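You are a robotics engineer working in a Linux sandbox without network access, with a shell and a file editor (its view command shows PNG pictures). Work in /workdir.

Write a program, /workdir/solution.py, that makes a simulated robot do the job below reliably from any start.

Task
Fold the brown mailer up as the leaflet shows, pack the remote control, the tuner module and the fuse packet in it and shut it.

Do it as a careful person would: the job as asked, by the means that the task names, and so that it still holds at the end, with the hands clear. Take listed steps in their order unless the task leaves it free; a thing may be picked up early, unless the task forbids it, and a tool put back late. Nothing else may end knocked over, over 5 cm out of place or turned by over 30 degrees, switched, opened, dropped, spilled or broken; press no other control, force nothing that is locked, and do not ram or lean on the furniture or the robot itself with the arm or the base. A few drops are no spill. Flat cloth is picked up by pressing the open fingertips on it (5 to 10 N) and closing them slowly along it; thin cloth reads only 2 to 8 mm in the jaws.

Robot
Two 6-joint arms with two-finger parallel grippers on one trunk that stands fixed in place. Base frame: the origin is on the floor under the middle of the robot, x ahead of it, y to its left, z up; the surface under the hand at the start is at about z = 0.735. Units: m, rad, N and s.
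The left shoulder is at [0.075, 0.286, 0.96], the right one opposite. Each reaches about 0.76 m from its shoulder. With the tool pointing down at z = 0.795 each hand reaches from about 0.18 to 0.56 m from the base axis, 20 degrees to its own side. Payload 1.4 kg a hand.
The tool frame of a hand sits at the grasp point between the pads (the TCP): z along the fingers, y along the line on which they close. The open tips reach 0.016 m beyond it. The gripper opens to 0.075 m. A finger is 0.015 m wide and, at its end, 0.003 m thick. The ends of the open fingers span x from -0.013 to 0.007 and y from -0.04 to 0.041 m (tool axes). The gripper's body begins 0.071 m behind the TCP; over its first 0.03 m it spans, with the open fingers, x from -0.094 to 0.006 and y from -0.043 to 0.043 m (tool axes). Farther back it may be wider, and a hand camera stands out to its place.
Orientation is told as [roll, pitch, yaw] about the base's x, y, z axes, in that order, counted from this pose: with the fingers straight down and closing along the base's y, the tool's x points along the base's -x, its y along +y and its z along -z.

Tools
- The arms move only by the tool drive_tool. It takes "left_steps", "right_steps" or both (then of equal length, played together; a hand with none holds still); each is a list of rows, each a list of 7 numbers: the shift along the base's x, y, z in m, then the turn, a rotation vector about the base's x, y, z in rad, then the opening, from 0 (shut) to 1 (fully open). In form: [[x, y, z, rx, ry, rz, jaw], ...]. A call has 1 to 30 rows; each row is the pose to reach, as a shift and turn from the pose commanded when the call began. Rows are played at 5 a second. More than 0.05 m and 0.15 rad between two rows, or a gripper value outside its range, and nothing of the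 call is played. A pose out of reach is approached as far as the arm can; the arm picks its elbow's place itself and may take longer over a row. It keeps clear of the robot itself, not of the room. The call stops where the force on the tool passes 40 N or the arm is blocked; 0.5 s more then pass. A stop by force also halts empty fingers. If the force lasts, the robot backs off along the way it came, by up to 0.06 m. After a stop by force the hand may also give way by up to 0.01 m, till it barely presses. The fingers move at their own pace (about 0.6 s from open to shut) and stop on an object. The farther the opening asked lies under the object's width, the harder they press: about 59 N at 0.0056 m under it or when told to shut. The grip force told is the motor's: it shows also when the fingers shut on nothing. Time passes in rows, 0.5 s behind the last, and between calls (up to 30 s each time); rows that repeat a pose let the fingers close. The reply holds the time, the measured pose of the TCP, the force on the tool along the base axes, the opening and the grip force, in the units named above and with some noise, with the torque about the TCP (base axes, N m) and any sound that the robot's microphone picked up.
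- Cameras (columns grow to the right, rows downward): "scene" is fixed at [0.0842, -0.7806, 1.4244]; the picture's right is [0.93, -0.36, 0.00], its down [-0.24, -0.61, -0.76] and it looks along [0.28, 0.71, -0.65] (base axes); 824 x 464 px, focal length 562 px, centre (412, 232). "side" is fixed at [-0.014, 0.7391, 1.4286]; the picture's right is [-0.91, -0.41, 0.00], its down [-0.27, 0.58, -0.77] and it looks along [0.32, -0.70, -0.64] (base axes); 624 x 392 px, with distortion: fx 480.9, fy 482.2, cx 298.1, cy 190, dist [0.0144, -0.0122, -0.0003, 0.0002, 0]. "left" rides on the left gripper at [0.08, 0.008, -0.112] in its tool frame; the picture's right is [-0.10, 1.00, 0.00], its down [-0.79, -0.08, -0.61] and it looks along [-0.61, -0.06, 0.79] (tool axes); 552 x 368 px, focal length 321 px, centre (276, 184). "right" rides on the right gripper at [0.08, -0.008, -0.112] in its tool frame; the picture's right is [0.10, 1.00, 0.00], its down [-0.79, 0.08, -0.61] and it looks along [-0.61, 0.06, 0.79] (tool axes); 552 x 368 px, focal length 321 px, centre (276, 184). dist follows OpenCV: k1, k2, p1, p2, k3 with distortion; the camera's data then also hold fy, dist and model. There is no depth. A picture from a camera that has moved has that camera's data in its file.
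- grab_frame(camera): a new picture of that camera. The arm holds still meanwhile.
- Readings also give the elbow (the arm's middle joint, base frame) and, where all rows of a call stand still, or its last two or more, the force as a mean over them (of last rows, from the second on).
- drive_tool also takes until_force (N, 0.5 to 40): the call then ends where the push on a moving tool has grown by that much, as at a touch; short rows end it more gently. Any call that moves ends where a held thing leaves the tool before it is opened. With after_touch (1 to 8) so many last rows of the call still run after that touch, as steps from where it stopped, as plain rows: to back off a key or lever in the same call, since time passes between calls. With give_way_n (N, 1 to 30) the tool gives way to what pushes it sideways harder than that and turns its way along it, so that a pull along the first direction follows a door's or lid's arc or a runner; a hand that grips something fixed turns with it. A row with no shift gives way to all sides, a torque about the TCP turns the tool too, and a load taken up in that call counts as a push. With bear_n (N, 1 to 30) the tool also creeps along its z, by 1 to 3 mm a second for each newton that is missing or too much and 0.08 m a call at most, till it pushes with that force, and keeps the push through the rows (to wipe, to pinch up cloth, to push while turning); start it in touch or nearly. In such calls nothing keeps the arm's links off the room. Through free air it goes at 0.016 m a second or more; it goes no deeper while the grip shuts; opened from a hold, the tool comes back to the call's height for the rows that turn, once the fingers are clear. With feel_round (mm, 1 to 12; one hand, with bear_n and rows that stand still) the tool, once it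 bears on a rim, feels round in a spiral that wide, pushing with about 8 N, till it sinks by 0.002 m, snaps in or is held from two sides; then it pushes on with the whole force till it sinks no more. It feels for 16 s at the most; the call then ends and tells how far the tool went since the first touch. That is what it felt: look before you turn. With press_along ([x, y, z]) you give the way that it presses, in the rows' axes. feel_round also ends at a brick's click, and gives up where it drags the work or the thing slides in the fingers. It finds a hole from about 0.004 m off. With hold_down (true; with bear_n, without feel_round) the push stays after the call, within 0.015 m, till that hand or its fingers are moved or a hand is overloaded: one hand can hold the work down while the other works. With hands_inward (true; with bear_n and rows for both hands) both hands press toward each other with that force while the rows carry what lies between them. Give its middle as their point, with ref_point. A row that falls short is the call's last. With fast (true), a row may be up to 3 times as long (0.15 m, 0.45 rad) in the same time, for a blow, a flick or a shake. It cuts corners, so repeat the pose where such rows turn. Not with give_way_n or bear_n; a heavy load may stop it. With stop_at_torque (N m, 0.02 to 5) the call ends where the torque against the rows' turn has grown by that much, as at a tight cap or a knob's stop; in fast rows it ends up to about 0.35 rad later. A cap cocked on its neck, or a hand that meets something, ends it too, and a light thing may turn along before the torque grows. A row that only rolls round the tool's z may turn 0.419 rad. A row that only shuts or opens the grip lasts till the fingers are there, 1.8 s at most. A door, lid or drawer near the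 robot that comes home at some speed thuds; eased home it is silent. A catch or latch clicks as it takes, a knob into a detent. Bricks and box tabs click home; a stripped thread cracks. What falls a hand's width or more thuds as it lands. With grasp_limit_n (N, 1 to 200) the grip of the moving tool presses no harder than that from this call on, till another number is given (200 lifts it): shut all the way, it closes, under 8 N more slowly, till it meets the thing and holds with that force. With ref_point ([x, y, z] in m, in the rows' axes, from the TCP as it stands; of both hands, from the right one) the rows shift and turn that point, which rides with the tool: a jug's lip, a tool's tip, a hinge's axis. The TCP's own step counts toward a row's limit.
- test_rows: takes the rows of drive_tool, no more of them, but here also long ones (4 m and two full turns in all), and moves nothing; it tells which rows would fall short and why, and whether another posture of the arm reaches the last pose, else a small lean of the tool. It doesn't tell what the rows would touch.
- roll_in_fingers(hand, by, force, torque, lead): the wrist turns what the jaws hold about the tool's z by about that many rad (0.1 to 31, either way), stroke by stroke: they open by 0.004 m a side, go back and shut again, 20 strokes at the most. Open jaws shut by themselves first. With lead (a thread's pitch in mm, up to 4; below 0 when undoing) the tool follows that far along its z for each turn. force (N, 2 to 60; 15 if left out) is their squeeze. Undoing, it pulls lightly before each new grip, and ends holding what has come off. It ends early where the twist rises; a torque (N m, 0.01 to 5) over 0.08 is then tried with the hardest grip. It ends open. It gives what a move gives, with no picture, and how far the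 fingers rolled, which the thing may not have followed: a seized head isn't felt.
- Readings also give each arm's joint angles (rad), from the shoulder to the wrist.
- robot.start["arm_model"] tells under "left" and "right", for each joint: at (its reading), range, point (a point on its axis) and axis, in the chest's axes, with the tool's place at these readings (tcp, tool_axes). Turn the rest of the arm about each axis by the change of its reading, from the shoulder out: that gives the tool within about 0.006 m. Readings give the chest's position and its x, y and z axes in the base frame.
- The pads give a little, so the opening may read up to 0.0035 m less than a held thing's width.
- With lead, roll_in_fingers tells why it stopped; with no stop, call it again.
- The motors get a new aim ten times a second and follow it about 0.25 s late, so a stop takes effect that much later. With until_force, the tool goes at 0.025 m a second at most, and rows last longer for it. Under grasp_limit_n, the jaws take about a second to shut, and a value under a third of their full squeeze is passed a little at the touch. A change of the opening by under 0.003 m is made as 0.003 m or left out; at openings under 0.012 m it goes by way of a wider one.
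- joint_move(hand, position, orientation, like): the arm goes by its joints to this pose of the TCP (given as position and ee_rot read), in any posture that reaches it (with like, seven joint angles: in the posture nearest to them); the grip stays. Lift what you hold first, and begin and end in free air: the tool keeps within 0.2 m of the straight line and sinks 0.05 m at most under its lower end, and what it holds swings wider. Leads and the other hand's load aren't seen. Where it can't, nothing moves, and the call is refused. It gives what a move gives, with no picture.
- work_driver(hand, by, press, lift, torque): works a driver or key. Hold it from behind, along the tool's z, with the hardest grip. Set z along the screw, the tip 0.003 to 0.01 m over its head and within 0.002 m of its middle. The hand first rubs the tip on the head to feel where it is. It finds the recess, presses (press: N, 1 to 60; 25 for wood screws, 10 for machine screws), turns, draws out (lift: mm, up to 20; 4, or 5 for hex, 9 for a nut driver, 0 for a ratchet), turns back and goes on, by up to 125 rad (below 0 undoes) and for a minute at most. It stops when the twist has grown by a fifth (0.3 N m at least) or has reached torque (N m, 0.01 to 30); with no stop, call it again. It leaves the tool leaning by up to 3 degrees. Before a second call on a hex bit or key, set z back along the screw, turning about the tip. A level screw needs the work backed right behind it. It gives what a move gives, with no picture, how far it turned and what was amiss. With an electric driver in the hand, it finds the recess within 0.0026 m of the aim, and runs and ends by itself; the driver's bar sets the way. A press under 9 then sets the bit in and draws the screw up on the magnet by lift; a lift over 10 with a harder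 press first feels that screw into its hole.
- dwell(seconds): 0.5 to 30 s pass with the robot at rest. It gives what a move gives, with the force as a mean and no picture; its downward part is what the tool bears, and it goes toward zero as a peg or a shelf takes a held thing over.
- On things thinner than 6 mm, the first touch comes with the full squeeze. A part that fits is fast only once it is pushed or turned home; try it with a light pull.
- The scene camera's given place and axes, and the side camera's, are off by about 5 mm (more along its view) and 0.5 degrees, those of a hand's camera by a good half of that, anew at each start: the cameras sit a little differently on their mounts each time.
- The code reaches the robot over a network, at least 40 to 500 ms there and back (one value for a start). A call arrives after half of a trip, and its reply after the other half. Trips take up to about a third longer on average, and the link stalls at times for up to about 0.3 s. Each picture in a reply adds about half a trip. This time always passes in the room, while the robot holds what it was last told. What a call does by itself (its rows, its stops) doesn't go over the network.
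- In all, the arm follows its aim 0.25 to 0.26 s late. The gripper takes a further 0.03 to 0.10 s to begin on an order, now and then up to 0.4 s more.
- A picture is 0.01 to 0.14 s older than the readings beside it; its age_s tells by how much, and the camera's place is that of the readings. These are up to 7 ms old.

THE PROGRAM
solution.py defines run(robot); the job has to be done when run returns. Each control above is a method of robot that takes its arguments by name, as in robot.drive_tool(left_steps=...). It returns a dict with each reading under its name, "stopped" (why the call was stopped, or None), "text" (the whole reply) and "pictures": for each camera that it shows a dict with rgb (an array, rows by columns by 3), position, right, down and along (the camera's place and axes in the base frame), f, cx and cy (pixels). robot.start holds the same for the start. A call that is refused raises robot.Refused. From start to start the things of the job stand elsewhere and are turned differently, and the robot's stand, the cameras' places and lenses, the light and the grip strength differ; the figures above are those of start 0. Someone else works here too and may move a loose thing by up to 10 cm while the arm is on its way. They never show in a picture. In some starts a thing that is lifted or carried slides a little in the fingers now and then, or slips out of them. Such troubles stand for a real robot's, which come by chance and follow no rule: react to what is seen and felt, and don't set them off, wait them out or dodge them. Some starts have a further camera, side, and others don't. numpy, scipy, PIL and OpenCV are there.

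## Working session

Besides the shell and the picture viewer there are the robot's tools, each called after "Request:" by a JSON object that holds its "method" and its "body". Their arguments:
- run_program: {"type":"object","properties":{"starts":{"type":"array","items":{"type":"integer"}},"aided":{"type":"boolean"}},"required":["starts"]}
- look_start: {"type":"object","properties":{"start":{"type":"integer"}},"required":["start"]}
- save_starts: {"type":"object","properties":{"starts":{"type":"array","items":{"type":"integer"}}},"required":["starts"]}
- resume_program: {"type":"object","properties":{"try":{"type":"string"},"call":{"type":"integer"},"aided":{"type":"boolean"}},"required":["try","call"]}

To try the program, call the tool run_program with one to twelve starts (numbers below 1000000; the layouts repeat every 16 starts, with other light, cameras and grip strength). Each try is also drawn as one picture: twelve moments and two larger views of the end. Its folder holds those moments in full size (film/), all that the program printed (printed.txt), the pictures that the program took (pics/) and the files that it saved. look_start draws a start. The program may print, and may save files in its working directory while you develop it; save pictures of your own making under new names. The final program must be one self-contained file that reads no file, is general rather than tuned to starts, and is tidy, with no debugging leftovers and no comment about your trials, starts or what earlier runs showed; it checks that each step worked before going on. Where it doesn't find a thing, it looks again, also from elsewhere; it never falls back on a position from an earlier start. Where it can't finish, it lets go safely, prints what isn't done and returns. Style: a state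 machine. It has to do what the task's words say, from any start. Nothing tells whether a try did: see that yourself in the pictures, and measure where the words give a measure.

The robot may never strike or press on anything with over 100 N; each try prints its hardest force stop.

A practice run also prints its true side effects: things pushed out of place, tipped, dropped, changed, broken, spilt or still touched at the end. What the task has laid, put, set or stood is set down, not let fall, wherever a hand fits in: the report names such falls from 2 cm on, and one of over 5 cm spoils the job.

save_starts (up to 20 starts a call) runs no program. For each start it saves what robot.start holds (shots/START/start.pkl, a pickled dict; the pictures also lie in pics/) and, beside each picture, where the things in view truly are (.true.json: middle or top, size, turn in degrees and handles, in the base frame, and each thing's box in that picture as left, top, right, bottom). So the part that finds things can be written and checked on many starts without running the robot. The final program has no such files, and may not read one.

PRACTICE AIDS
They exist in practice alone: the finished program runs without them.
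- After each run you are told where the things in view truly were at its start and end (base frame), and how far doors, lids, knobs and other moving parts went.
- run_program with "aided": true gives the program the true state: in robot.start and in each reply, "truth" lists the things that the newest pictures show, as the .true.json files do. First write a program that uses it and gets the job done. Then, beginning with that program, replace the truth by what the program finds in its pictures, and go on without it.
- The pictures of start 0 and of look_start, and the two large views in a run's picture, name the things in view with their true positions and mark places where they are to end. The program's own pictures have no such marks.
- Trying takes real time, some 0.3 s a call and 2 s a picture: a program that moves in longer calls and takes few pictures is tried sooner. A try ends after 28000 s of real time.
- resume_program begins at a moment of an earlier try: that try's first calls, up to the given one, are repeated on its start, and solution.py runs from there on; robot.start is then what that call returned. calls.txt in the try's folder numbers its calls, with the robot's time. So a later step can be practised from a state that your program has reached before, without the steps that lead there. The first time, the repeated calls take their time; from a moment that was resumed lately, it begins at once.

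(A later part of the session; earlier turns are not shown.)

Request:
{"method": "run_program", "body": {"starts": [12,11,8,13,14], "aided": true}}

```text
start 12: the program ran to its end; ended at 58 s after 33 calls; force stops 0; side effects: pk mailer is still touched; pk mailer back is still touched; picture: runs/011_start12/film.png
truly, at the start (base frame, m): brown mailer middle [0.367, -0.02, 0.747], turned -90.0 degrees; remote control middle [0.41, 0.402, 0.754], turned 123.0 degrees; brown mailer inside top [0.371, -0.02, 0.749], turned -90.0 degrees; tuner module middle [0.517, -0.24, 0.754], turned 100.0 degrees; fuse packet middle [0.377, -0.439, 0.754], turned -29.0 degrees; brown mailer right inner wall middle [0.367, -0.231, 0.747], turned to -0.0 degrees (shut 90.0, open 0.0); brown mailer right wall top middle [0.367, -0.193, 0.747], turned to -0.0 degrees (shut 90.0, open 0.0); brown mailer right outer wall middle [0.367, -0.154, 0.747], turned to 0.0 degrees (shut 90.0, open 0.0); brown mailer right front ear middle [0.276, -0.14, 0.747], turned to -0.0 degrees (shut 90.0, open 0.0); brown mailer right back ear middle [0.458, -0.14, 0.747], turned to 0.0 degrees (shut 90.0, open 0.0); brown mailer front wall middle [0.275, -0.02, 0.747], turned to 0.0 degrees (shut 90.0, open 0.0); brown mailer right lid wing middle [0.549, -0.134, 0.747], turned to 0.0 degrees (shut 90.0, open 0.0); brown mailer left inner wall middle [0.367, 0.191, 0.747], turned to -0.0 degrees (shut 90.0, open 0.0); black work board middle [0.447, -0.02, 0.74], turned -90.0 degrees; brown mailer back wall middle [0.459, -0.02, 0.747], turned to -0.0 degrees (shut 90.0, open 0.0); brown mailer left wall top middle [0.367, 0.153, 0.747], turned to -0.0 degrees (shut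 90.0, open 0.0)
truly, at the end (base frame, m): brown mailer middle [0.372, -0.022, 0.747], turned -88.0 degrees; remote control middle [0.41, 0.402, 0.754], turned 123.0 degrees; brown mailer inside top [0.376, -0.022, 0.749], turned -88.0 degrees; tuner module middle [0.517, -0.24, 0.754], turned 100.0 degrees; fuse packet middle [0.377, -0.439, 0.754], turned -29.0 degrees; brown mailer left back ear middle [0.458, 0.101, 0.747], turned to 0.1 degrees (shut 90.0, open 0.0); black work board middle [0.447, -0.02, 0.74], turned -90.0 degrees; brown mailer right front ear middle [0.309, -0.145, 0.78], turned to 0.6 degrees (shut 90.0, open 0.0); brown mailer back wall middle [0.464, -0.019, 0.747], turned to 0.0 degrees (shut 90.0, open 0.0); brown mailer left outer wall middle [0.367, 0.112, 0.747], turned to 0.0 degrees (shut 90.0, open 0.0); brown mailer left wall top middle [0.365, 0.151, 0.747], turned to -0.0 degrees (shut 90.0, open 0.0); brown mailer left front ear middle [0.299, 0.095, 0.779], turned to -1.2 degrees (shut 90.0, open 0.0); brown mailer left lid wing middle [0.549, 0.098, 0.747], turned to 0.1 degrees (shut 90.0, open 0.0); brown mailer front wall middle [0.304, -0.025, 0.781], turned to 71.2 degrees (shut 90.0, open 0.0); brown mailer right outer wall middle [0.377, -0.156, 0.747], turned to 0.1 degrees (shut 90.0, open 0.0); brown mailer lid middle [0.554, -0.015, 0.747], turned to 0.0 degrees (shut 90.0, open 0.0)
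truly, parts that move: brown mailer right inner wall turns from 90 (shut) to 0 (open) degrees: -0 at the start, -0 to -0 on the way, -0 at the end; brown mailer right wall top turns from 90 (shut) to 0 (open) degrees: -0 at the start, -0 to -0 on the way, -0 at the end; brown mailer right outer wall turns from 90 (shut) to 0 (open) degrees: 0 at the start, 0 to 0.1 on the way, 0.1 at the end; brown mailer right front ear turns from 90 (shut) to 0 (open) degrees: -0 at the start, -1.6 to 0.6 on the way, 0.6 at the end; brown mailer right back ear turns from 90 (shut) to 0 (open) degrees: 0 at the start, 0 to 0 on the way, 0 at the end; brown mailer front wall turns from 90 (shut) to 0 (open) degrees: 0 at the start, 0 to 135.3 on the way, 71.2 at the end; brown mailer right lid wing turns from 90 (shut) to 0 (open) degrees: 0 at the start, 0 to 0 on the way, 0 at the end; brown mailer left inner wall turns from 90 (shut) to 0 (open) degrees: -0 at the start, -0 to -0 on the way, -0 at the end

start 11: the program ran to its end; ended at 65 s after 36 calls; force stops 0; side effects: pk mailer is still touched; pk mailer back is still touched; picture: runs/011_start11/film.png
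truly, at the start (base frame, m): brown mailer middle [0.361, -0.005, 0.747], turned -89.0 degrees; remote control middle [0.348, 0.371, 0.754], turned 121.0 degrees; brown mailer inside top [0.365, -0.004, 0.749], turned -89.0 degrees; tuner module middle [0.524, -0.369, 0.754], turned 142.0 degrees; fuse packet middle [0.392, -0.407, 0.754], turned 145.0 degrees; brown mailer left inner wall middle [0.359, 0.207, 0.747], turned to -0.0 degrees (shut 90.0, open 0.0); brown mailer left wall top middle [0.359, 0.168, 0.747], turned to -0.0 degrees (shut 90.0, open 0.0); brown mailer left outer wall middle [0.359, 0.129, 0.747], turned to 0.0 degrees (shut 90.0, open 0.0); brown mailer left front ear middle [0.269, 0.115, 0.747], turned to -0.0 degrees (shut 90.0, open 0.0); brown mailer left back ear middle [0.45, 0.116, 0.747], turned to 0.0 degrees (shut 90.0, open 0.0); brown mailer right inner wall middle [0.363, -0.216, 0.747], turned to -0.0 degrees (shut 90.0, open 0.0)
truly, at the end (base frame, m): brown mailer middle [0.367, -0.002, 0.747], turned -93.0 degrees; remote control middle [0.348, 0.371, 0.754], turned 121.0 degrees; brown mailer inside top [0.371, -0.002, 0.749], turned -93.0 degrees; tuner module middle [0.524, -0.369, 0.754], turned 142.0 degrees; fuse packet middle [0.392, -0.407, 0.754], turned 145.0 degrees; brown mailer right back ear middle [0.452, -0.126, 0.747], turned to 0.1 degrees (shut 90.0, open 0.0); black work board middle [0.441, -0.004, 0.74], turned -89.0 degrees; brown mailer left front ear middle [0.309, 0.121, 0.781], turned to -1.1 degrees (shut 90.0, open 0.0); brown mailer back wall middle [0.459, -0.006, 0.747], turned to 0.0 degrees (shut 90.0, open 0.0); brown mailer right outer wall middle [0.361, -0.136, 0.747], turned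 to 0.0 degrees (shut 90.0, open 0.0); brown mailer right wall top middle [0.36, -0.175, 0.747], turned to -0.0 degrees (shut 90.0, open 0.0); brown mailer right front ear middle [0.299, -0.119, 0.781], turned to -1.1 degrees (shut 90.0, open 0.0); brown mailer front wall middle [0.304, 0.001, 0.782], turned to 79.6 degrees (shut 90.0, open 0.0); brown mailer left outer wall middle [0.373, 0.132, 0.747], turned to 0.1 degrees (shut 90.0, open 0.0); brown mailer right lid wing middle [0.544, -0.123, 0.747], turned to 0.1 degrees (shut 90.0, open 0.0); brown mailer lid middle [0.55, -0.01, 0.747], turned to 0.0 degrees (shut 90.0, open 0.0)
truly, parts that move: brown mailer left inner wall turns from 90 (shut) to 0 (open) degrees: -0 at the start, -0 to -0 on the way, -0 at the end; brown mailer left wall top turns from 90 (shut) to 0 (open) degrees: -0 at the start, -0 to -0 on the way, -0 at the end; brown mailer left outer wall turns from 90 (shut) to 0 (open) degrees: 0 at the start, 0 to 0.1 on the way, 0.1 at the end; brown mailer left front ear turns from 90 (shut) to 0 (open) degrees: -0 at the start, -3.7 to 0.1 on the way, -1.1 at the end; brown mailer left back ear turns from 90 (shut) to 0 (open) degrees: 0 at the start, 0 to 0 on the way, 0 at the end; brown mailer right inner wall turns from 90 (shut) to 0 (open) degrees: -0 at the start, -0 to -0 on the way, -0 at the end; brown mailer right outer wall turns from 90 (shut) to 0 (open) degrees: 0 at the start, 0 to 0 on the way, 0 at the end; brown mailer right front ear turns from 90 (shut) to 0 (open) degrees: -0 at the start, -3.7 to -0 on the way, -1.1 at the end

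start 8: the program ran to its end; ended at 126 s after 49 calls; force stops 0; side effects: pk mailer is still touched; pk mailer back is still touched; picture: runs/011_start8/film.png
truly, at the start (base frame, m): brown mailer middle [0.36, 0.005, 0.747], turned -90.0 degrees; remote control middle [0.419, 0.387, 0.754], turned -159.0 degrees; brown mailer inside top [0.364, 0.005, 0.749], turned -90.0 degrees; tuner module middle [0.575, -0.282, 0.754], turned 179.0 degrees; fuse packet middle [0.358, -0.346, 0.754], turned -142.0 degrees; brown mailer left front ear middle [0.269, 0.124, 0.747], turned to -0.0 degrees (shut 90.0, open 0.0); brown mailer right front ear middle [0.271, -0.116, 0.747], turned to -0.0 degrees (shut 90.0, open 0.0); brown mailer right wall top middle [0.362, -0.168, 0.747], turned to -0.0 degrees (shut 90.0, open 0.0); brown mailer right outer wall middle [0.361, -0.129, 0.747], turned to 0.0 degrees (shut 90.0, open 0.0); brown mailer right inner wall middle [0.362, -0.206, 0.747], turned to -0.0 degrees (shut 90.0, open 0.0); brown mailer front wall middle [0.269, 0.004, 0.747], turned to 0.0 degrees (shut 90.0, open 0.0); brown mailer left outer wall middle [0.359, 0.139, 0.747], turned to 0.0 degrees (shut 90.0, open 0.0); brown mailer left wall top middle [0.359, 0.178, 0.747], turned to -0.0 degrees (shut 90.0, open 0.0); brown mailer left inner wall middle [0.359, 0.216, 0.747], turned to -0.0 degrees (shut 90.0, open 0.0); brown mailer right back ear middle [0.452, -0.115, 0.747], turned to 0.0 degrees (shut 90.0, open 0.0); brown mailer left back ear middle [0.45, 0.125, 0.747], turned to 0.0 degrees (shut 90.0, open 0.0)
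truly, at the end (base frame, m): brown mailer middle [0.362, 0.006, 0.747], turned -90.0 degrees; remote control middle [0.419, 0.387, 0.754], turned -159.0 degrees; brown mailer inside top [0.366, 0.006, 0.749], turned -90.0 degrees; tuner module middle [0.575, -0.282, 0.754], turned 179.0 degrees; fuse packet middle [0.358, -0.346, 0.754], turned -142.0 degrees; brown mailer left back ear middle [0.452, 0.126, 0.747], turned to 0.1 degrees (shut 90.0, open 0.0); black work board middle [0.44, 0.005, 0.74], turned -90.0 degrees; brown mailer back wall middle [0.454, 0.006, 0.747], turned to -0.0 degrees (shut 90.0, open 0.0); brown mailer left outer wall middle [0.361, 0.14, 0.747], turned to 0.1 degrees (shut 90.0, open 0.0); brown mailer right front ear middle [0.272, -0.115, 0.754], turned to 0.0 degrees (shut 90.0, open 0.0); brown mailer left wall top middle [0.361, 0.178, 0.747], turned to -0.0 degrees (shut 90.0, open 0.0); brown mailer left lid wing middle [0.543, 0.119, 0.747], turned to 0.1 degrees (shut 90.0, open 0.0); brown mailer right outer wall middle [0.362, -0.128, 0.747], turned to 0.1 degrees (shut 90.0, open 0.0); brown mailer lid middle [0.544, 0.006, 0.747], turned to 0.1 degrees (shut 90.0, open 0.0); brown mailer right wall top middle [0.362, -0.167, 0.747], turned to -0.0 degrees (shut 90.0, open 0.0); brown mailer front wall middle [0.271, 0.005, 0.754], turned to 11.7 degrees (shut 90.0, open 0.0)
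truly, parts that move: brown mailer left front ear turns from 90 (shut) to 0 (open) degrees: -0 at the start, -0 to -0 on the way, -0 at the end; brown mailer right front ear turns from 90 (shut) to 0 (open) degrees: -0 at the start, -0 to -0 on the way, 0 at the end; brown mailer right wall top turns from 90 (shut) to 0 (open) degrees: -0 at the start, -0 to -0 on the way, -0 at the end; brown mailer right outer wall turns from 90 (shut) to 0 (open) degrees: 0 at the start, 0 to 0.2 on the way, 0.1 at the end; brown mailer right inner wall turns from 90 (shut) to 0 (open) degrees: -0 at the start, -0 to -0 on the way, -0 at the end; brown mailer front wall turns from 90 (shut) to 0 (open) degrees: 0 at the start, 0 to 46.6 on the way, 11.7 at the end; brown mailer left outer wall turns from 90 (shut) to 0 (open) degrees: 0 at the start, 0 to 0.2 on the way, 0.1 at the end; brown mailer left wall top turns from 90 (shut) to 0 (open) degrees: -0 at the start, -0 to -0 on the way, -0 at the end

start 13: the program ran to its end; ended at 29 s after 18 calls; force stops 0; side effects: pk board is still touched; pk mailer is still touched; picture: runs/011_start13/film.png
truly, at the start (base frame, m): brown mailer middle [0.361, -0.002, 0.747], turned -91.0 degrees; remote control middle [0.435, 0.416, 0.754], turned -142.0 degrees; brown mailer inside top [0.365, -0.002, 0.749], turned -91.0 degrees; tuner module middle [0.471, -0.368, 0.754], turned 106.0 degrees; fuse packet middle [0.304, -0.357, 0.754], turned 150.0 degrees; brown mailer right inner wall middle [0.359, -0.214, 0.747], turned to -0.0 degrees (shut 90.0, open 0.0); brown mailer left outer wall middle [0.362, 0.132, 0.747], turned to 0.0 degrees (shut 90.0, open 0.0); brown mailer left front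 ear middle [0.272, 0.119, 0.747], turned to -0.0 degrees (shut 90.0, open 0.0); brown mailer right wall top middle [0.359, -0.175, 0.747], turned to -0.0 degrees (shut 90.0, open 0.0); brown mailer left wall top middle [0.363, 0.17, 0.747], turned to -0.0 degrees (shut 90.0, open 0.0); brown mailer left inner wall middle [0.363, 0.209, 0.747], turned to -0.0 degrees (shut 90.0, open 0.0); brown mailer right outer wall middle [0.359, -0.136, 0.747], turned to 0.0 degrees (shut 90.0, open 0.0); brown mailer front wall middle [0.269, -0.001, 0.747], turned to 0.0 degrees (shut 90.0, open 0.0); brown mailer left back ear middle [0.453, 0.117, 0.747], turned to 0.0 degrees (shut 90.0, open 0.0); brown mailer right back ear middle [0.45, -0.124, 0.747], turned to 0.0 degrees (shut 90.0, open 0.0); brown mailer right front ear middle [0.269, -0.122, 0.747], turned to -0.0 degrees (shut 90.0, open 0.0)
truly, at the end (base frame, m): brown mailer middle [0.361, -0.002, 0.747], turned -91.0 degrees; remote control middle [0.435, 0.416, 0.754], turned -142.0 degrees; brown mailer inside top [0.365, -0.002, 0.749], turned -91.0 degrees; tuner module middle [0.471, -0.368, 0.754], turned 106.0 degrees; fuse packet middle [0.304, -0.357, 0.754], turned 150.0 degrees; brown mailer left front ear middle [0.272, 0.119, 0.747], turned to 0.0 degrees (shut 90.0, open 0.0); brown mailer front wall middle [0.269, -0.001, 0.747], turned to 0.0 degrees (shut 90.0, open 0.0); brown mailer left outer wall middle [0.362, 0.132, 0.747], turned to 0.0 degrees (shut 90.0, open 0.0); brown mailer left wall top middle [0.363, 0.17, 0.747], turned to -0.0 degrees (shut 90.0, open 0.0); brown mailer right inner wall middle [0.359, -0.214, 0.747], turned to -0.0 degrees (shut 90.0, open 0.0); brown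 mailer right wall top middle [0.359, -0.175, 0.747], turned to -0.0 degrees (shut 90.0, open 0.0); brown mailer right outer wall middle [0.359, -0.136, 0.747], turned to -0.0 degrees (shut 90.0, open 0.0); brown mailer left inner wall middle [0.363, 0.209, 0.747], turned to -0.0 degrees (shut 90.0, open 0.0); brown mailer right front ear middle [0.269, -0.122, 0.747], turned to -0.0 degrees (shut 90.0, open 0.0); brown mailer left back ear middle [0.453, 0.117, 0.747], turned to 0.0 degrees (shut 90.0, open 0.0); black work board middle [0.441, -0.003, 0.74], turned -91.0 degrees
truly, parts that move: brown mailer right inner wall turns from 90 (shut) to 0 (open) degrees: -0 at the start, -0 to -0 on the way, -0 at the end; brown mailer left outer wall turns from 90 (shut) to 0 (open) degrees: 0 at the start, 0 to 0 on the way, 0 at the end; brown mailer left front ear turns from 90 (shut) to 0 (open) degrees: -0 at the start, -0 to -0 on the way, 0 at the end; brown mailer right wall top turns from 90 (shut) to 0 (open) degrees: -0 at the start, -0 to -0 on the way, -0 at the end; brown mailer left wall top turns from 90 (shut) to 0 (open) degrees: -0 at the start, -0 to -0 on the way, -0 at the end; brown mailer left inner wall turns from 90 (shut) to 0 (open) degrees: -0 at the start, -0 to -0 on the way, -0 at the end; brown mailer right outer wall turns from 90 (shut) to 0 (open) degrees: 0 at the start, 0 to 0 on the way, -0 at the end; brown mailer front wall turns from 90 (shut) to 0 (open) degrees: 0 at the start, 0 to 0 on the way, 0 at the end

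start 14: the program ran to its end; ended at 54 s after 34 calls; force stops 0; side effects: pk mailer is still touched; picture: runs/011_start14/film.png
truly, at the start (base frame, m): brown mailer middle [0.367, -0.07, 0.747], turned -90.0 degrees; remote control middle [0.37, 0.34, 0.754], turned 83.0 degrees; brown mailer inside top [0.371, -0.07, 0.749], turned -90.0 degrees; tuner module middle [0.579, -0.333, 0.754], turned -142.0 degrees; fuse packet middle [0.45, -0.409, 0.754], turned -147.0 degrees; brown mailer left front ear middle [0.276, 0.05, 0.747], turned to -0.0 degrees (shut 90.0, open 0.0); brown mailer left outer wall middle [0.367, 0.064, 0.747], turned to 0.0 degrees (shut 90.0, open 0.0); brown mailer front wall middle [0.275, -0.07, 0.747], turned to 0.0 degrees (shut 90.0, open 0.0); brown mailer left wall top middle [0.367, 0.103, 0.747], turned to -0.0 degrees (shut 90.0, open 0.0); brown mailer right outer wall middle [0.367, -0.204, 0.747], turned to 0.0 degrees (shut 90.0, open 0.0); brown mailer right wall top middle [0.367, -0.243, 0.747], turned to -0.0 degrees (shut 90.0, open 0.0); brown mailer right front ear middle [0.276, -0.19, 0.747], turned to -0.0 degrees (shut 90.0, open 0.0); brown mailer right inner wall middle [0.367, -0.281, 0.747], turned to -0.0 degrees (shut 90.0, open 0.0); brown mailer left inner wall middle [0.367, 0.141, 0.747], turned to -0.0 degrees (shut 90.0, open 0.0); brown mailer right back ear middle [0.458, -0.19, 0.747], turned to 0.0 degrees (shut 90.0, open 0.0); brown mailer left back ear middle [0.458, 0.05, 0.747], turned to 0.0 degrees (shut 90.0, open 0.0)
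truly, at the end (base frame, m): brown mailer middle [0.367, -0.067, 0.747], turned -90.0 degrees; remote control middle [0.37, 0.34, 0.754], turned 83.0 degrees; brown mailer inside top [0.371, -0.067, 0.749], turned -90.0 degrees; tuner module middle [0.579, -0.333, 0.754], turned -142.0 degrees; fuse packet middle [0.45, -0.409, 0.754], turned -147.0 degrees; brown mailer left inner wall middle [0.368, 0.144, 0.747], turned to 0.3 degrees (shut 90.0, open 0.0); brown mailer left wall top middle [0.368, 0.105, 0.747], turned to -0.3 degrees (shut 90.0, open 0.0); brown mailer right outer wall middle [0.366, -0.201, 0.747], turned to 0.0 degrees (shut 90.0, open 0.0); brown mailer left outer wall middle [0.368, 0.067, 0.747], turned to 0.0 degrees (shut 90.0, open 0.0); black work board middle [0.447, -0.07, 0.74], turned -90.0 degrees; brown mailer front wall middle [0.275, -0.067, 0.747], turned to 0.1 degrees (shut 90.0, open 0.0); brown mailer back wall middle [0.459, -0.068, 0.747], turned to 0.0 degrees (shut 90.0, open 0.0); brown mailer right front ear middle [0.276, -0.187, 0.747], turned to 0.0 degrees (shut 90.0, open 0.0); brown mailer right back ear middle [0.457, -0.188, 0.747], turned to 0.0 degrees (shut 90.0, open 0.0); brown mailer right wall top middle [0.366, -0.24, 0.747], turned to -0.0 degrees (shut 90.0, open 0.0); brown mailer left back ear middle [0.458, 0.052, 0.747], turned to 0.0 degrees (shut 90.0, open 0.0)
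truly, parts that move: brown mailer left front ear turns from 90 (shut) to 0 (open) degrees: -0 at the start, -0 to -0 on the way, 0 at the end; brown mailer left outer wall turns from 90 (shut) to 0 (open) degrees: 0 at the start, 0 to 0.1 on the way, 0 at the end; brown mailer front wall turns from 90 (shut) to 0 (open) degrees: 0 at the start, 0 to 0.1 on the way, 0.1 at the end; brown mailer left wall top turns from 90 (shut) to 0 (open) degrees: -0 at the start, -0.3 to 0.3 on the way, -0.3 at the end; brown mailer right outer wall turns from 90 (shut) to 0 (open) degrees: 0 at the start, 0 to 0.1 on the way, 0 at the end; brown mailer right wall top turns from 90 (shut) to 0 (open) degrees: -0 at the start, -0 to -0 on the way, -0 at the end; brown mailer right front ear turns from 90 (shut) to 0 (open) degrees: -0 at the start, -0 to -0 on the way, 0 at the end; brown mailer right inner wall turns from 90 (shut) to 0 (open) degrees: -0 at the start, -0 to -0 on the way, -0 at the end
```

```bash
cd /workdir; for s in 12 11 8 13 14; do echo "== $s"; cut -c1-200 runs/011_start$s/log.txt; done
```

```text
== 12
15 offset (-3,-13,0)
19 body l(-0,-0,-2)F(2,-1,-0) r(0,1,-0)F(3,0,0) (367,-20,0) 0 
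29 top l(-5,5,-8)F(-1,1,22) r(6,-12,-8)F(-9,-2,-1) (370,-22,0) 2 front=30
31 staged l(-5,5,-8)F(-1,2,22) r(4,-5,-2)F(0,0,0) (370,-22,0) 2 front=9
36 top l(-4,5,-8)F(-0,0,21) r(-6,-7,-4)F(-8,-1,2) (371,-22,0) 2 front=56
38 staged l(-4,5,-8)F(-1,2,23) r(1,-0,1)F(1,1,0) (371,-22,0) 2 front=25
43 top l(-4,5,-8)F(0,1,22) r(-5,-6,-1)F(-6,-3,3) (371,-22,0) 2 front=88
45 over120 l(-4,5,-8)F(-1,1,22) r(-10,-6,-5)F(-5,-2,3) (371,-22,0) 2 front=109
46 over135 l(-4,5,-8)F(-0,1,23) r(-12,-7,-8)F(-5,-1,4) (371,-22,0) 2 front=127
47 over150 l(-4,5,-8)F(-1,0,21) r(-22,-5,-8)F(-7,-2,6) (371,-22,0) 2 front=135
48 over168 l(-4,5,-8)F(-1,0,21) r(-45,-4,-10)F(-8,-1,12) (371,-22,0) 2 front=130
55 over l(-4,5,-8)F(-1,1,22) r(-51,-6,-18)F(-6,1,8) (371,-22,0) 2 front=116
58 over l(-4,4,-8)F(-0,1,22) r(-0,2,-0)F(2,3,0) (372,-22,0) 2 front=71
== 11
16 offset (-12,-10,-17)
21 body l(-0,0,-2)F(2,-1,0) r(-0,-1,-0)F(3,0,0) (361,-5,0) 1 
30 top l(75,-23,10)F(-1,0,-0) r(-8,-5,-8)F(1,-1,22) (363,-4,0) 0 
32 staged l(3,2,-0)F(-0,0,2) r(-8,-5,-8)F(1,-0,23) (363,-4,0) 0 
36 top l(62,-16,8)F(2,-1,-1) r(-6,-5,-8)F(0,-0,22) (366,-2,0) -2 front=7
38 staged l(6,4,-1)F(-0,1,1) r(-6,-5,-8)F(0,0,22) (366,-2,0) -2 
43 top l(-3,4,-3)F(-8,2,4) r(-5,-5,-8)F(0,1,21) (367,-2,0) -2 front=57
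45 staged l(-1,2,-1)F(0,-1,1) r(-5,-5,-8)F(1,0,23) (367,-2,0) -2 front=26
50 top l(-1,7,-1)F(-4,4,2) r(-5,-5,-8)F(1,-1,21) (367,-2,0) -2 front=90
52 over120 l(-6,7,-4)F(-6,1,3) r(-6,-5,-8)F(0,0,22) (367,-2,0) -2 front=111
53 over135 l(-5,7,-5)F(-4,2,2) r(-6,-5,-8)F(2,-0,21) (367,-2,0) -2 front=130
54 over150 l(-18,3,-6)F(-6,2,6) r(-6,-5,-8)F(2,-1,21) (367,-2,0) -2 front=136
55 over168 l(-39,3,-5)F(-7,1,10) r(-5,-5,-8)F(2,-0,20) (367,-2,0) -2 lfe=-4 rfe=-4
62 over l(-40,3,-7)F(-6,-0,13) r(-5,-5,-8)F(1,-1,20) (367,-2,0) -2 
65 over l(-3,2,-3)F(2,-2,-0) r(-5,-5,-7)F(1,-1,22) (367,-2,0) -3 lfe=-1 rfe=-1 front=80
== 8
13 offset (-8,10,0)
17 body l(-1,1,-4)F(3,-1,-0) r(1,2,-1)F(3,-0,0) (360,5,0) 0 
22 pressed l(-0,1,-3)F(3,-0,0) r(-4,-6,-2)F(0,-1,25) (361,5,0) 0 
38 gap 73.7 l(-2,1,-4)F(2,0,0) r(-4,-6,-2)F(-0,0,26) (360,5,0) 0 
40 roll -12 gap 73.2 l(-1,1,-4)F(2,-2,-0) r(-2,-5,-2)F(-1,-1,26) (360,5,0) 0 front=14
42 roll -28 gap 69.9 l(-1,1,-4)F(2,-1,-0) r(-2,-3,-1)F(-1,-1,27) (360,5,0) 0 front=32
45 span l(-2,1,-4)F(2,0,-0) r(-2,1,-1)F(0,2,-1) (360,5,1) 0 front=11
49 pressed l(-2,1,-3)F(1,-0,0) r(-6,-9,-2)F(-1,-2,28) (361,5,0) 0 
65 gap 70.6 l(-2,2,-3)F(1,-0,0) r(-5,-10,-2)F(-0,-0,26) (360,5,0) 0 
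66 roll -12 gap 69.9 l(-2,2,-3)F(1,1,0) r(-4,-8,-2)F(-0,-2,27) (360,5,0) 0 front=26
68 roll -28 gap 66.2 l(-2,2,-4)F(1,-1,-1) r(-3,-6,-2)F(-1,-1,26) (361,5,0) 0 front=42
72 span l(-2,2,-3)F(2,0,0) r(-2,1,-2)F(2,2,-0) (361,5,1) 0 front=15
76 pressed l(-2,2,-3)F(2,-0,0) r(-6,-7,-2)F(-1,-0,27) (361,5,0) 0 
92 gap 70.9 l(-2,1,-3)F(2,-0,0) r(-4,-6,-1)F(-2,-0,27) (361,5,0) 0 
93 roll -12 gap 69.9 l(-2,1,-3)F(1,-0,0) r(-3,-5,-2)F(-1,-1,26) (361,5,0) 0 front=31
95 roll -28 gap 64.7 l(-2,1,-3)F(2,-1,1) r(-4,-3,-2)F(-1,0,26) (362,6,0) 0 front=47
99 span l(-2,1,-3)F(2,-1,-1) r(-2,2,-2)F(2,2,-1) (362,6,1) 0 front=19
112 top l(-7,5,-8)F(-0,1,22) r(17,4,-0)F(-3,-1,1) (361,6,0) 0 front=12
114 over120 l(-7,5,-8)F(-2,1,22) r(13,-9,-2)F(-2,-1,0) (362,6,0) 0 
115 over135 l(-7,5,-8)F(-1,1,22) r(11,-7,-5)F(-1,-1,0) (362,6,0) 0 
116 over150 l(-7,5,-8)F(-0,2,23) r(-0,-10,-11)F(-2,-1,0) (362,6,0) 0 
117 over168 l(-7,5,-8)F(-1,0,22) r(-13,-11,-14)F(-2,-0,1) (362,6,0) 0 
123 over l(-7,5,-8)F(-0,1,21) r(-14,-11,-15)F(-1,-1,6) (362,6,0) 0 
126 over l(-7,5,-8)F(-1,0,22) r(-3,2,-2)F(2,2,-1) (362,6,0) 0 
== 13
18 offset (0,-1,17)
22 body l(1,0,-2)F(3,-0,1) r(-2,-0,-4)F(3,1,0) (361,-2,0) -1 
28 !  left hand out of reach, approached as far as the arm can: row 3 (row 3: the arm would meet the robot's body; short by 0.02 m and 0.07 rad)
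28 trouble a move was cut short ['body', 'span']
== 14
14 offset (-6,7,0)
18 fric l(-0,-2,-3)F(3,-2,-0) r(-1,-0,-1)F(2,-1,0) (367,-70,0) 0 
24 free card l(-2,-2,-4)F(2,-9,10) r(-1,-1,-1)F(2,-0,0) (367,-70,0) 0 
25 free card l(0,-2,-3)F(2,-9,11) r(-1,-1,-1)F(4,-0,0) (367,-68,0) 0 
31 board l(2,-7,-3)F(2,-10,11) r(-1,-1,-1)F(1,-0,-0) (367,-68,0) 0 
33 board l(3,-15,-3)F(3,-10,10) r(-1,-1,-1)F(2,0,-0) (367,-68,0) 0 
34 fric l(-0,-5,5)F(-1,-2,-2) r(-2,-0,-1)F(2,-0,0) (367,-67,0) 0 
44 held card l(-3,-2,-3)F(-0,-6,7) r(-8,-6,-6)F(-1,-1,25) (367,-67,0) 0 
45 held card l(-1,-1,-4)F(1,-6,7) r(-8,-6,-6)F(0,-2,25) (367,-67,0) 0 
51 held card in l(-3,12,-3)F(-1,8,10) r(-8,-5,-6)F(-1,-1,25) (367,-67,0) 0 
53 held card in l(-3,14,-3)F(-1,8,10) r(-8,-5,-6)F(-1,-2,25) (367,-67,0) 0 
```

```bash
cd /workdir && ls -la dev && wc -l dev/*.py
```

```text
total 154344
drwxr-xr-x 2 agent agent     4096 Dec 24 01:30 .
drwxr-xr-x 7 agent agent     4096 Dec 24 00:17 ..
-rw-r--r-- 1 agent agent    11722 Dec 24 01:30 arm.py
-rw-r--r-- 1 agent agent     1888 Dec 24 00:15 ba.py
-rw-r--r-- 1 agent agent       93 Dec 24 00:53 build.sh
-rw-r--r-- 1 agent agent     2013 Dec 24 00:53 dbg.py
-rw-r--r-- 1 agent agent     1594 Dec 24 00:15 em.py
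-rw-r--r-- 1 agent agent     1671 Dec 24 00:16 em2.py
-rw-r--r-- 1 agent agent     2128 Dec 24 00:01 exp1.py
-rw-r--r-- 1 agent agent     1913 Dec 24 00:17 exp2.py
-rw-r--r-- 1 agent agent     3008 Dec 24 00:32 exp3.py
-rw-r--r-- 1 agent agent     4180 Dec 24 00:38 exp4.py
-rw-r--r-- 1 agent agent     2670 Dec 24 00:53 exp5.py
-rw-r--r-- 1 agent agent     2303 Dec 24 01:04 exp6.py
-rw-r--r-- 1 agent agent     2209 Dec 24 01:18 exp7.py
-rw-r--r-- 1 agent agent     3742 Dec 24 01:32 exp8.py
-rw-r--r-- 1 agent agent      745 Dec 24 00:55 fake.py
-rw-r--r-- 1 agent agent      213 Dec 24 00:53 film.py
-rw-r--r-- 1 agent agent 78429245 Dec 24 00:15 fit0.pkl
-rw-r--r-- 1 agent agent     3429 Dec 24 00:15 fit0.py
-rw-r--r-- 1 agent agent 78429279 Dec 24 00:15 fit1.pkl
-rw-r--r-- 1 agent agent     1109 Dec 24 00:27 fr.py
-rw-r--r-- 1 agent agent      867 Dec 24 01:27 frc.py
-rw-r--r-- 1 agent agent     3333 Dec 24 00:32 kin.py
-rw-r--r-- 1 agent agent     2320 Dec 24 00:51 model.py
-rw-r--r-- 1 agent agent   999955 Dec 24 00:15 mos.png
-rw-r--r-- 1 agent agent     1132 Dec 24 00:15 mosaic.py
-rw-r--r-- 1 agent agent     3209 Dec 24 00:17 mot0.py
-rw-r--r-- 1 agent agent     7219 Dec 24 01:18 ops.py
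-rw-r--r-- 1 agent agent     1152 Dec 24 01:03 pr.py
-rw-r--r-- 1 agent agent      665 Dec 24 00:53 real.py
-rw-r--r-- 1 agent agent      406 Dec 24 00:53 s1.py
-rw-r--r-- 1 agent agent      193 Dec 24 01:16 s2.py
-rw-r--r-- 1 agent agent      717 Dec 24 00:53 st.py
-rw-r--r-- 1 agent agent    13679 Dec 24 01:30 sur.py
-rw-r--r-- 1 agent agent     1352 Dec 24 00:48 tr.py
-rw-r--r-- 1 agent agent      859 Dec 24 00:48 tr2.py
-rw-r--r-- 1 agent agent     1134 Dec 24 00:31 tv.py
-rw-r--r-- 1 agent agent     8519 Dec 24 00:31 vis.py
  246 dev/arm.py
   24 dev/ba.py
   34 dev/dbg.py
   26 dev/em.py
   26 dev/em2.py
   47 dev/exp1.py
   34 dev/exp2.py
   52 dev/exp3.py
   64 dev/exp4.py
   38 dev/exp5.py
   37 dev/exp6.py
   38 dev/exp7.py
   62 dev/exp8.py
   15 dev/fake.py
    3 dev/film.py
   62 dev/fit0.py
   19 dev/fr.py
   16 dev/frc.py
  101 dev/kin.py
   46 dev/model.py
   20 dev/mosaic.py
   53 dev/mot0.py
  148 dev/ops.py
   18 dev/pr.py
   13 dev/real.py
    8 dev/s1.py
    5 dev/s2.py
   14 dev/st.py
  144 dev/sur.py
   28 dev/tr.py
   19 dev/tr2.py
   17 dev/tv.py
  166 dev/vis.py
 1643 total
```

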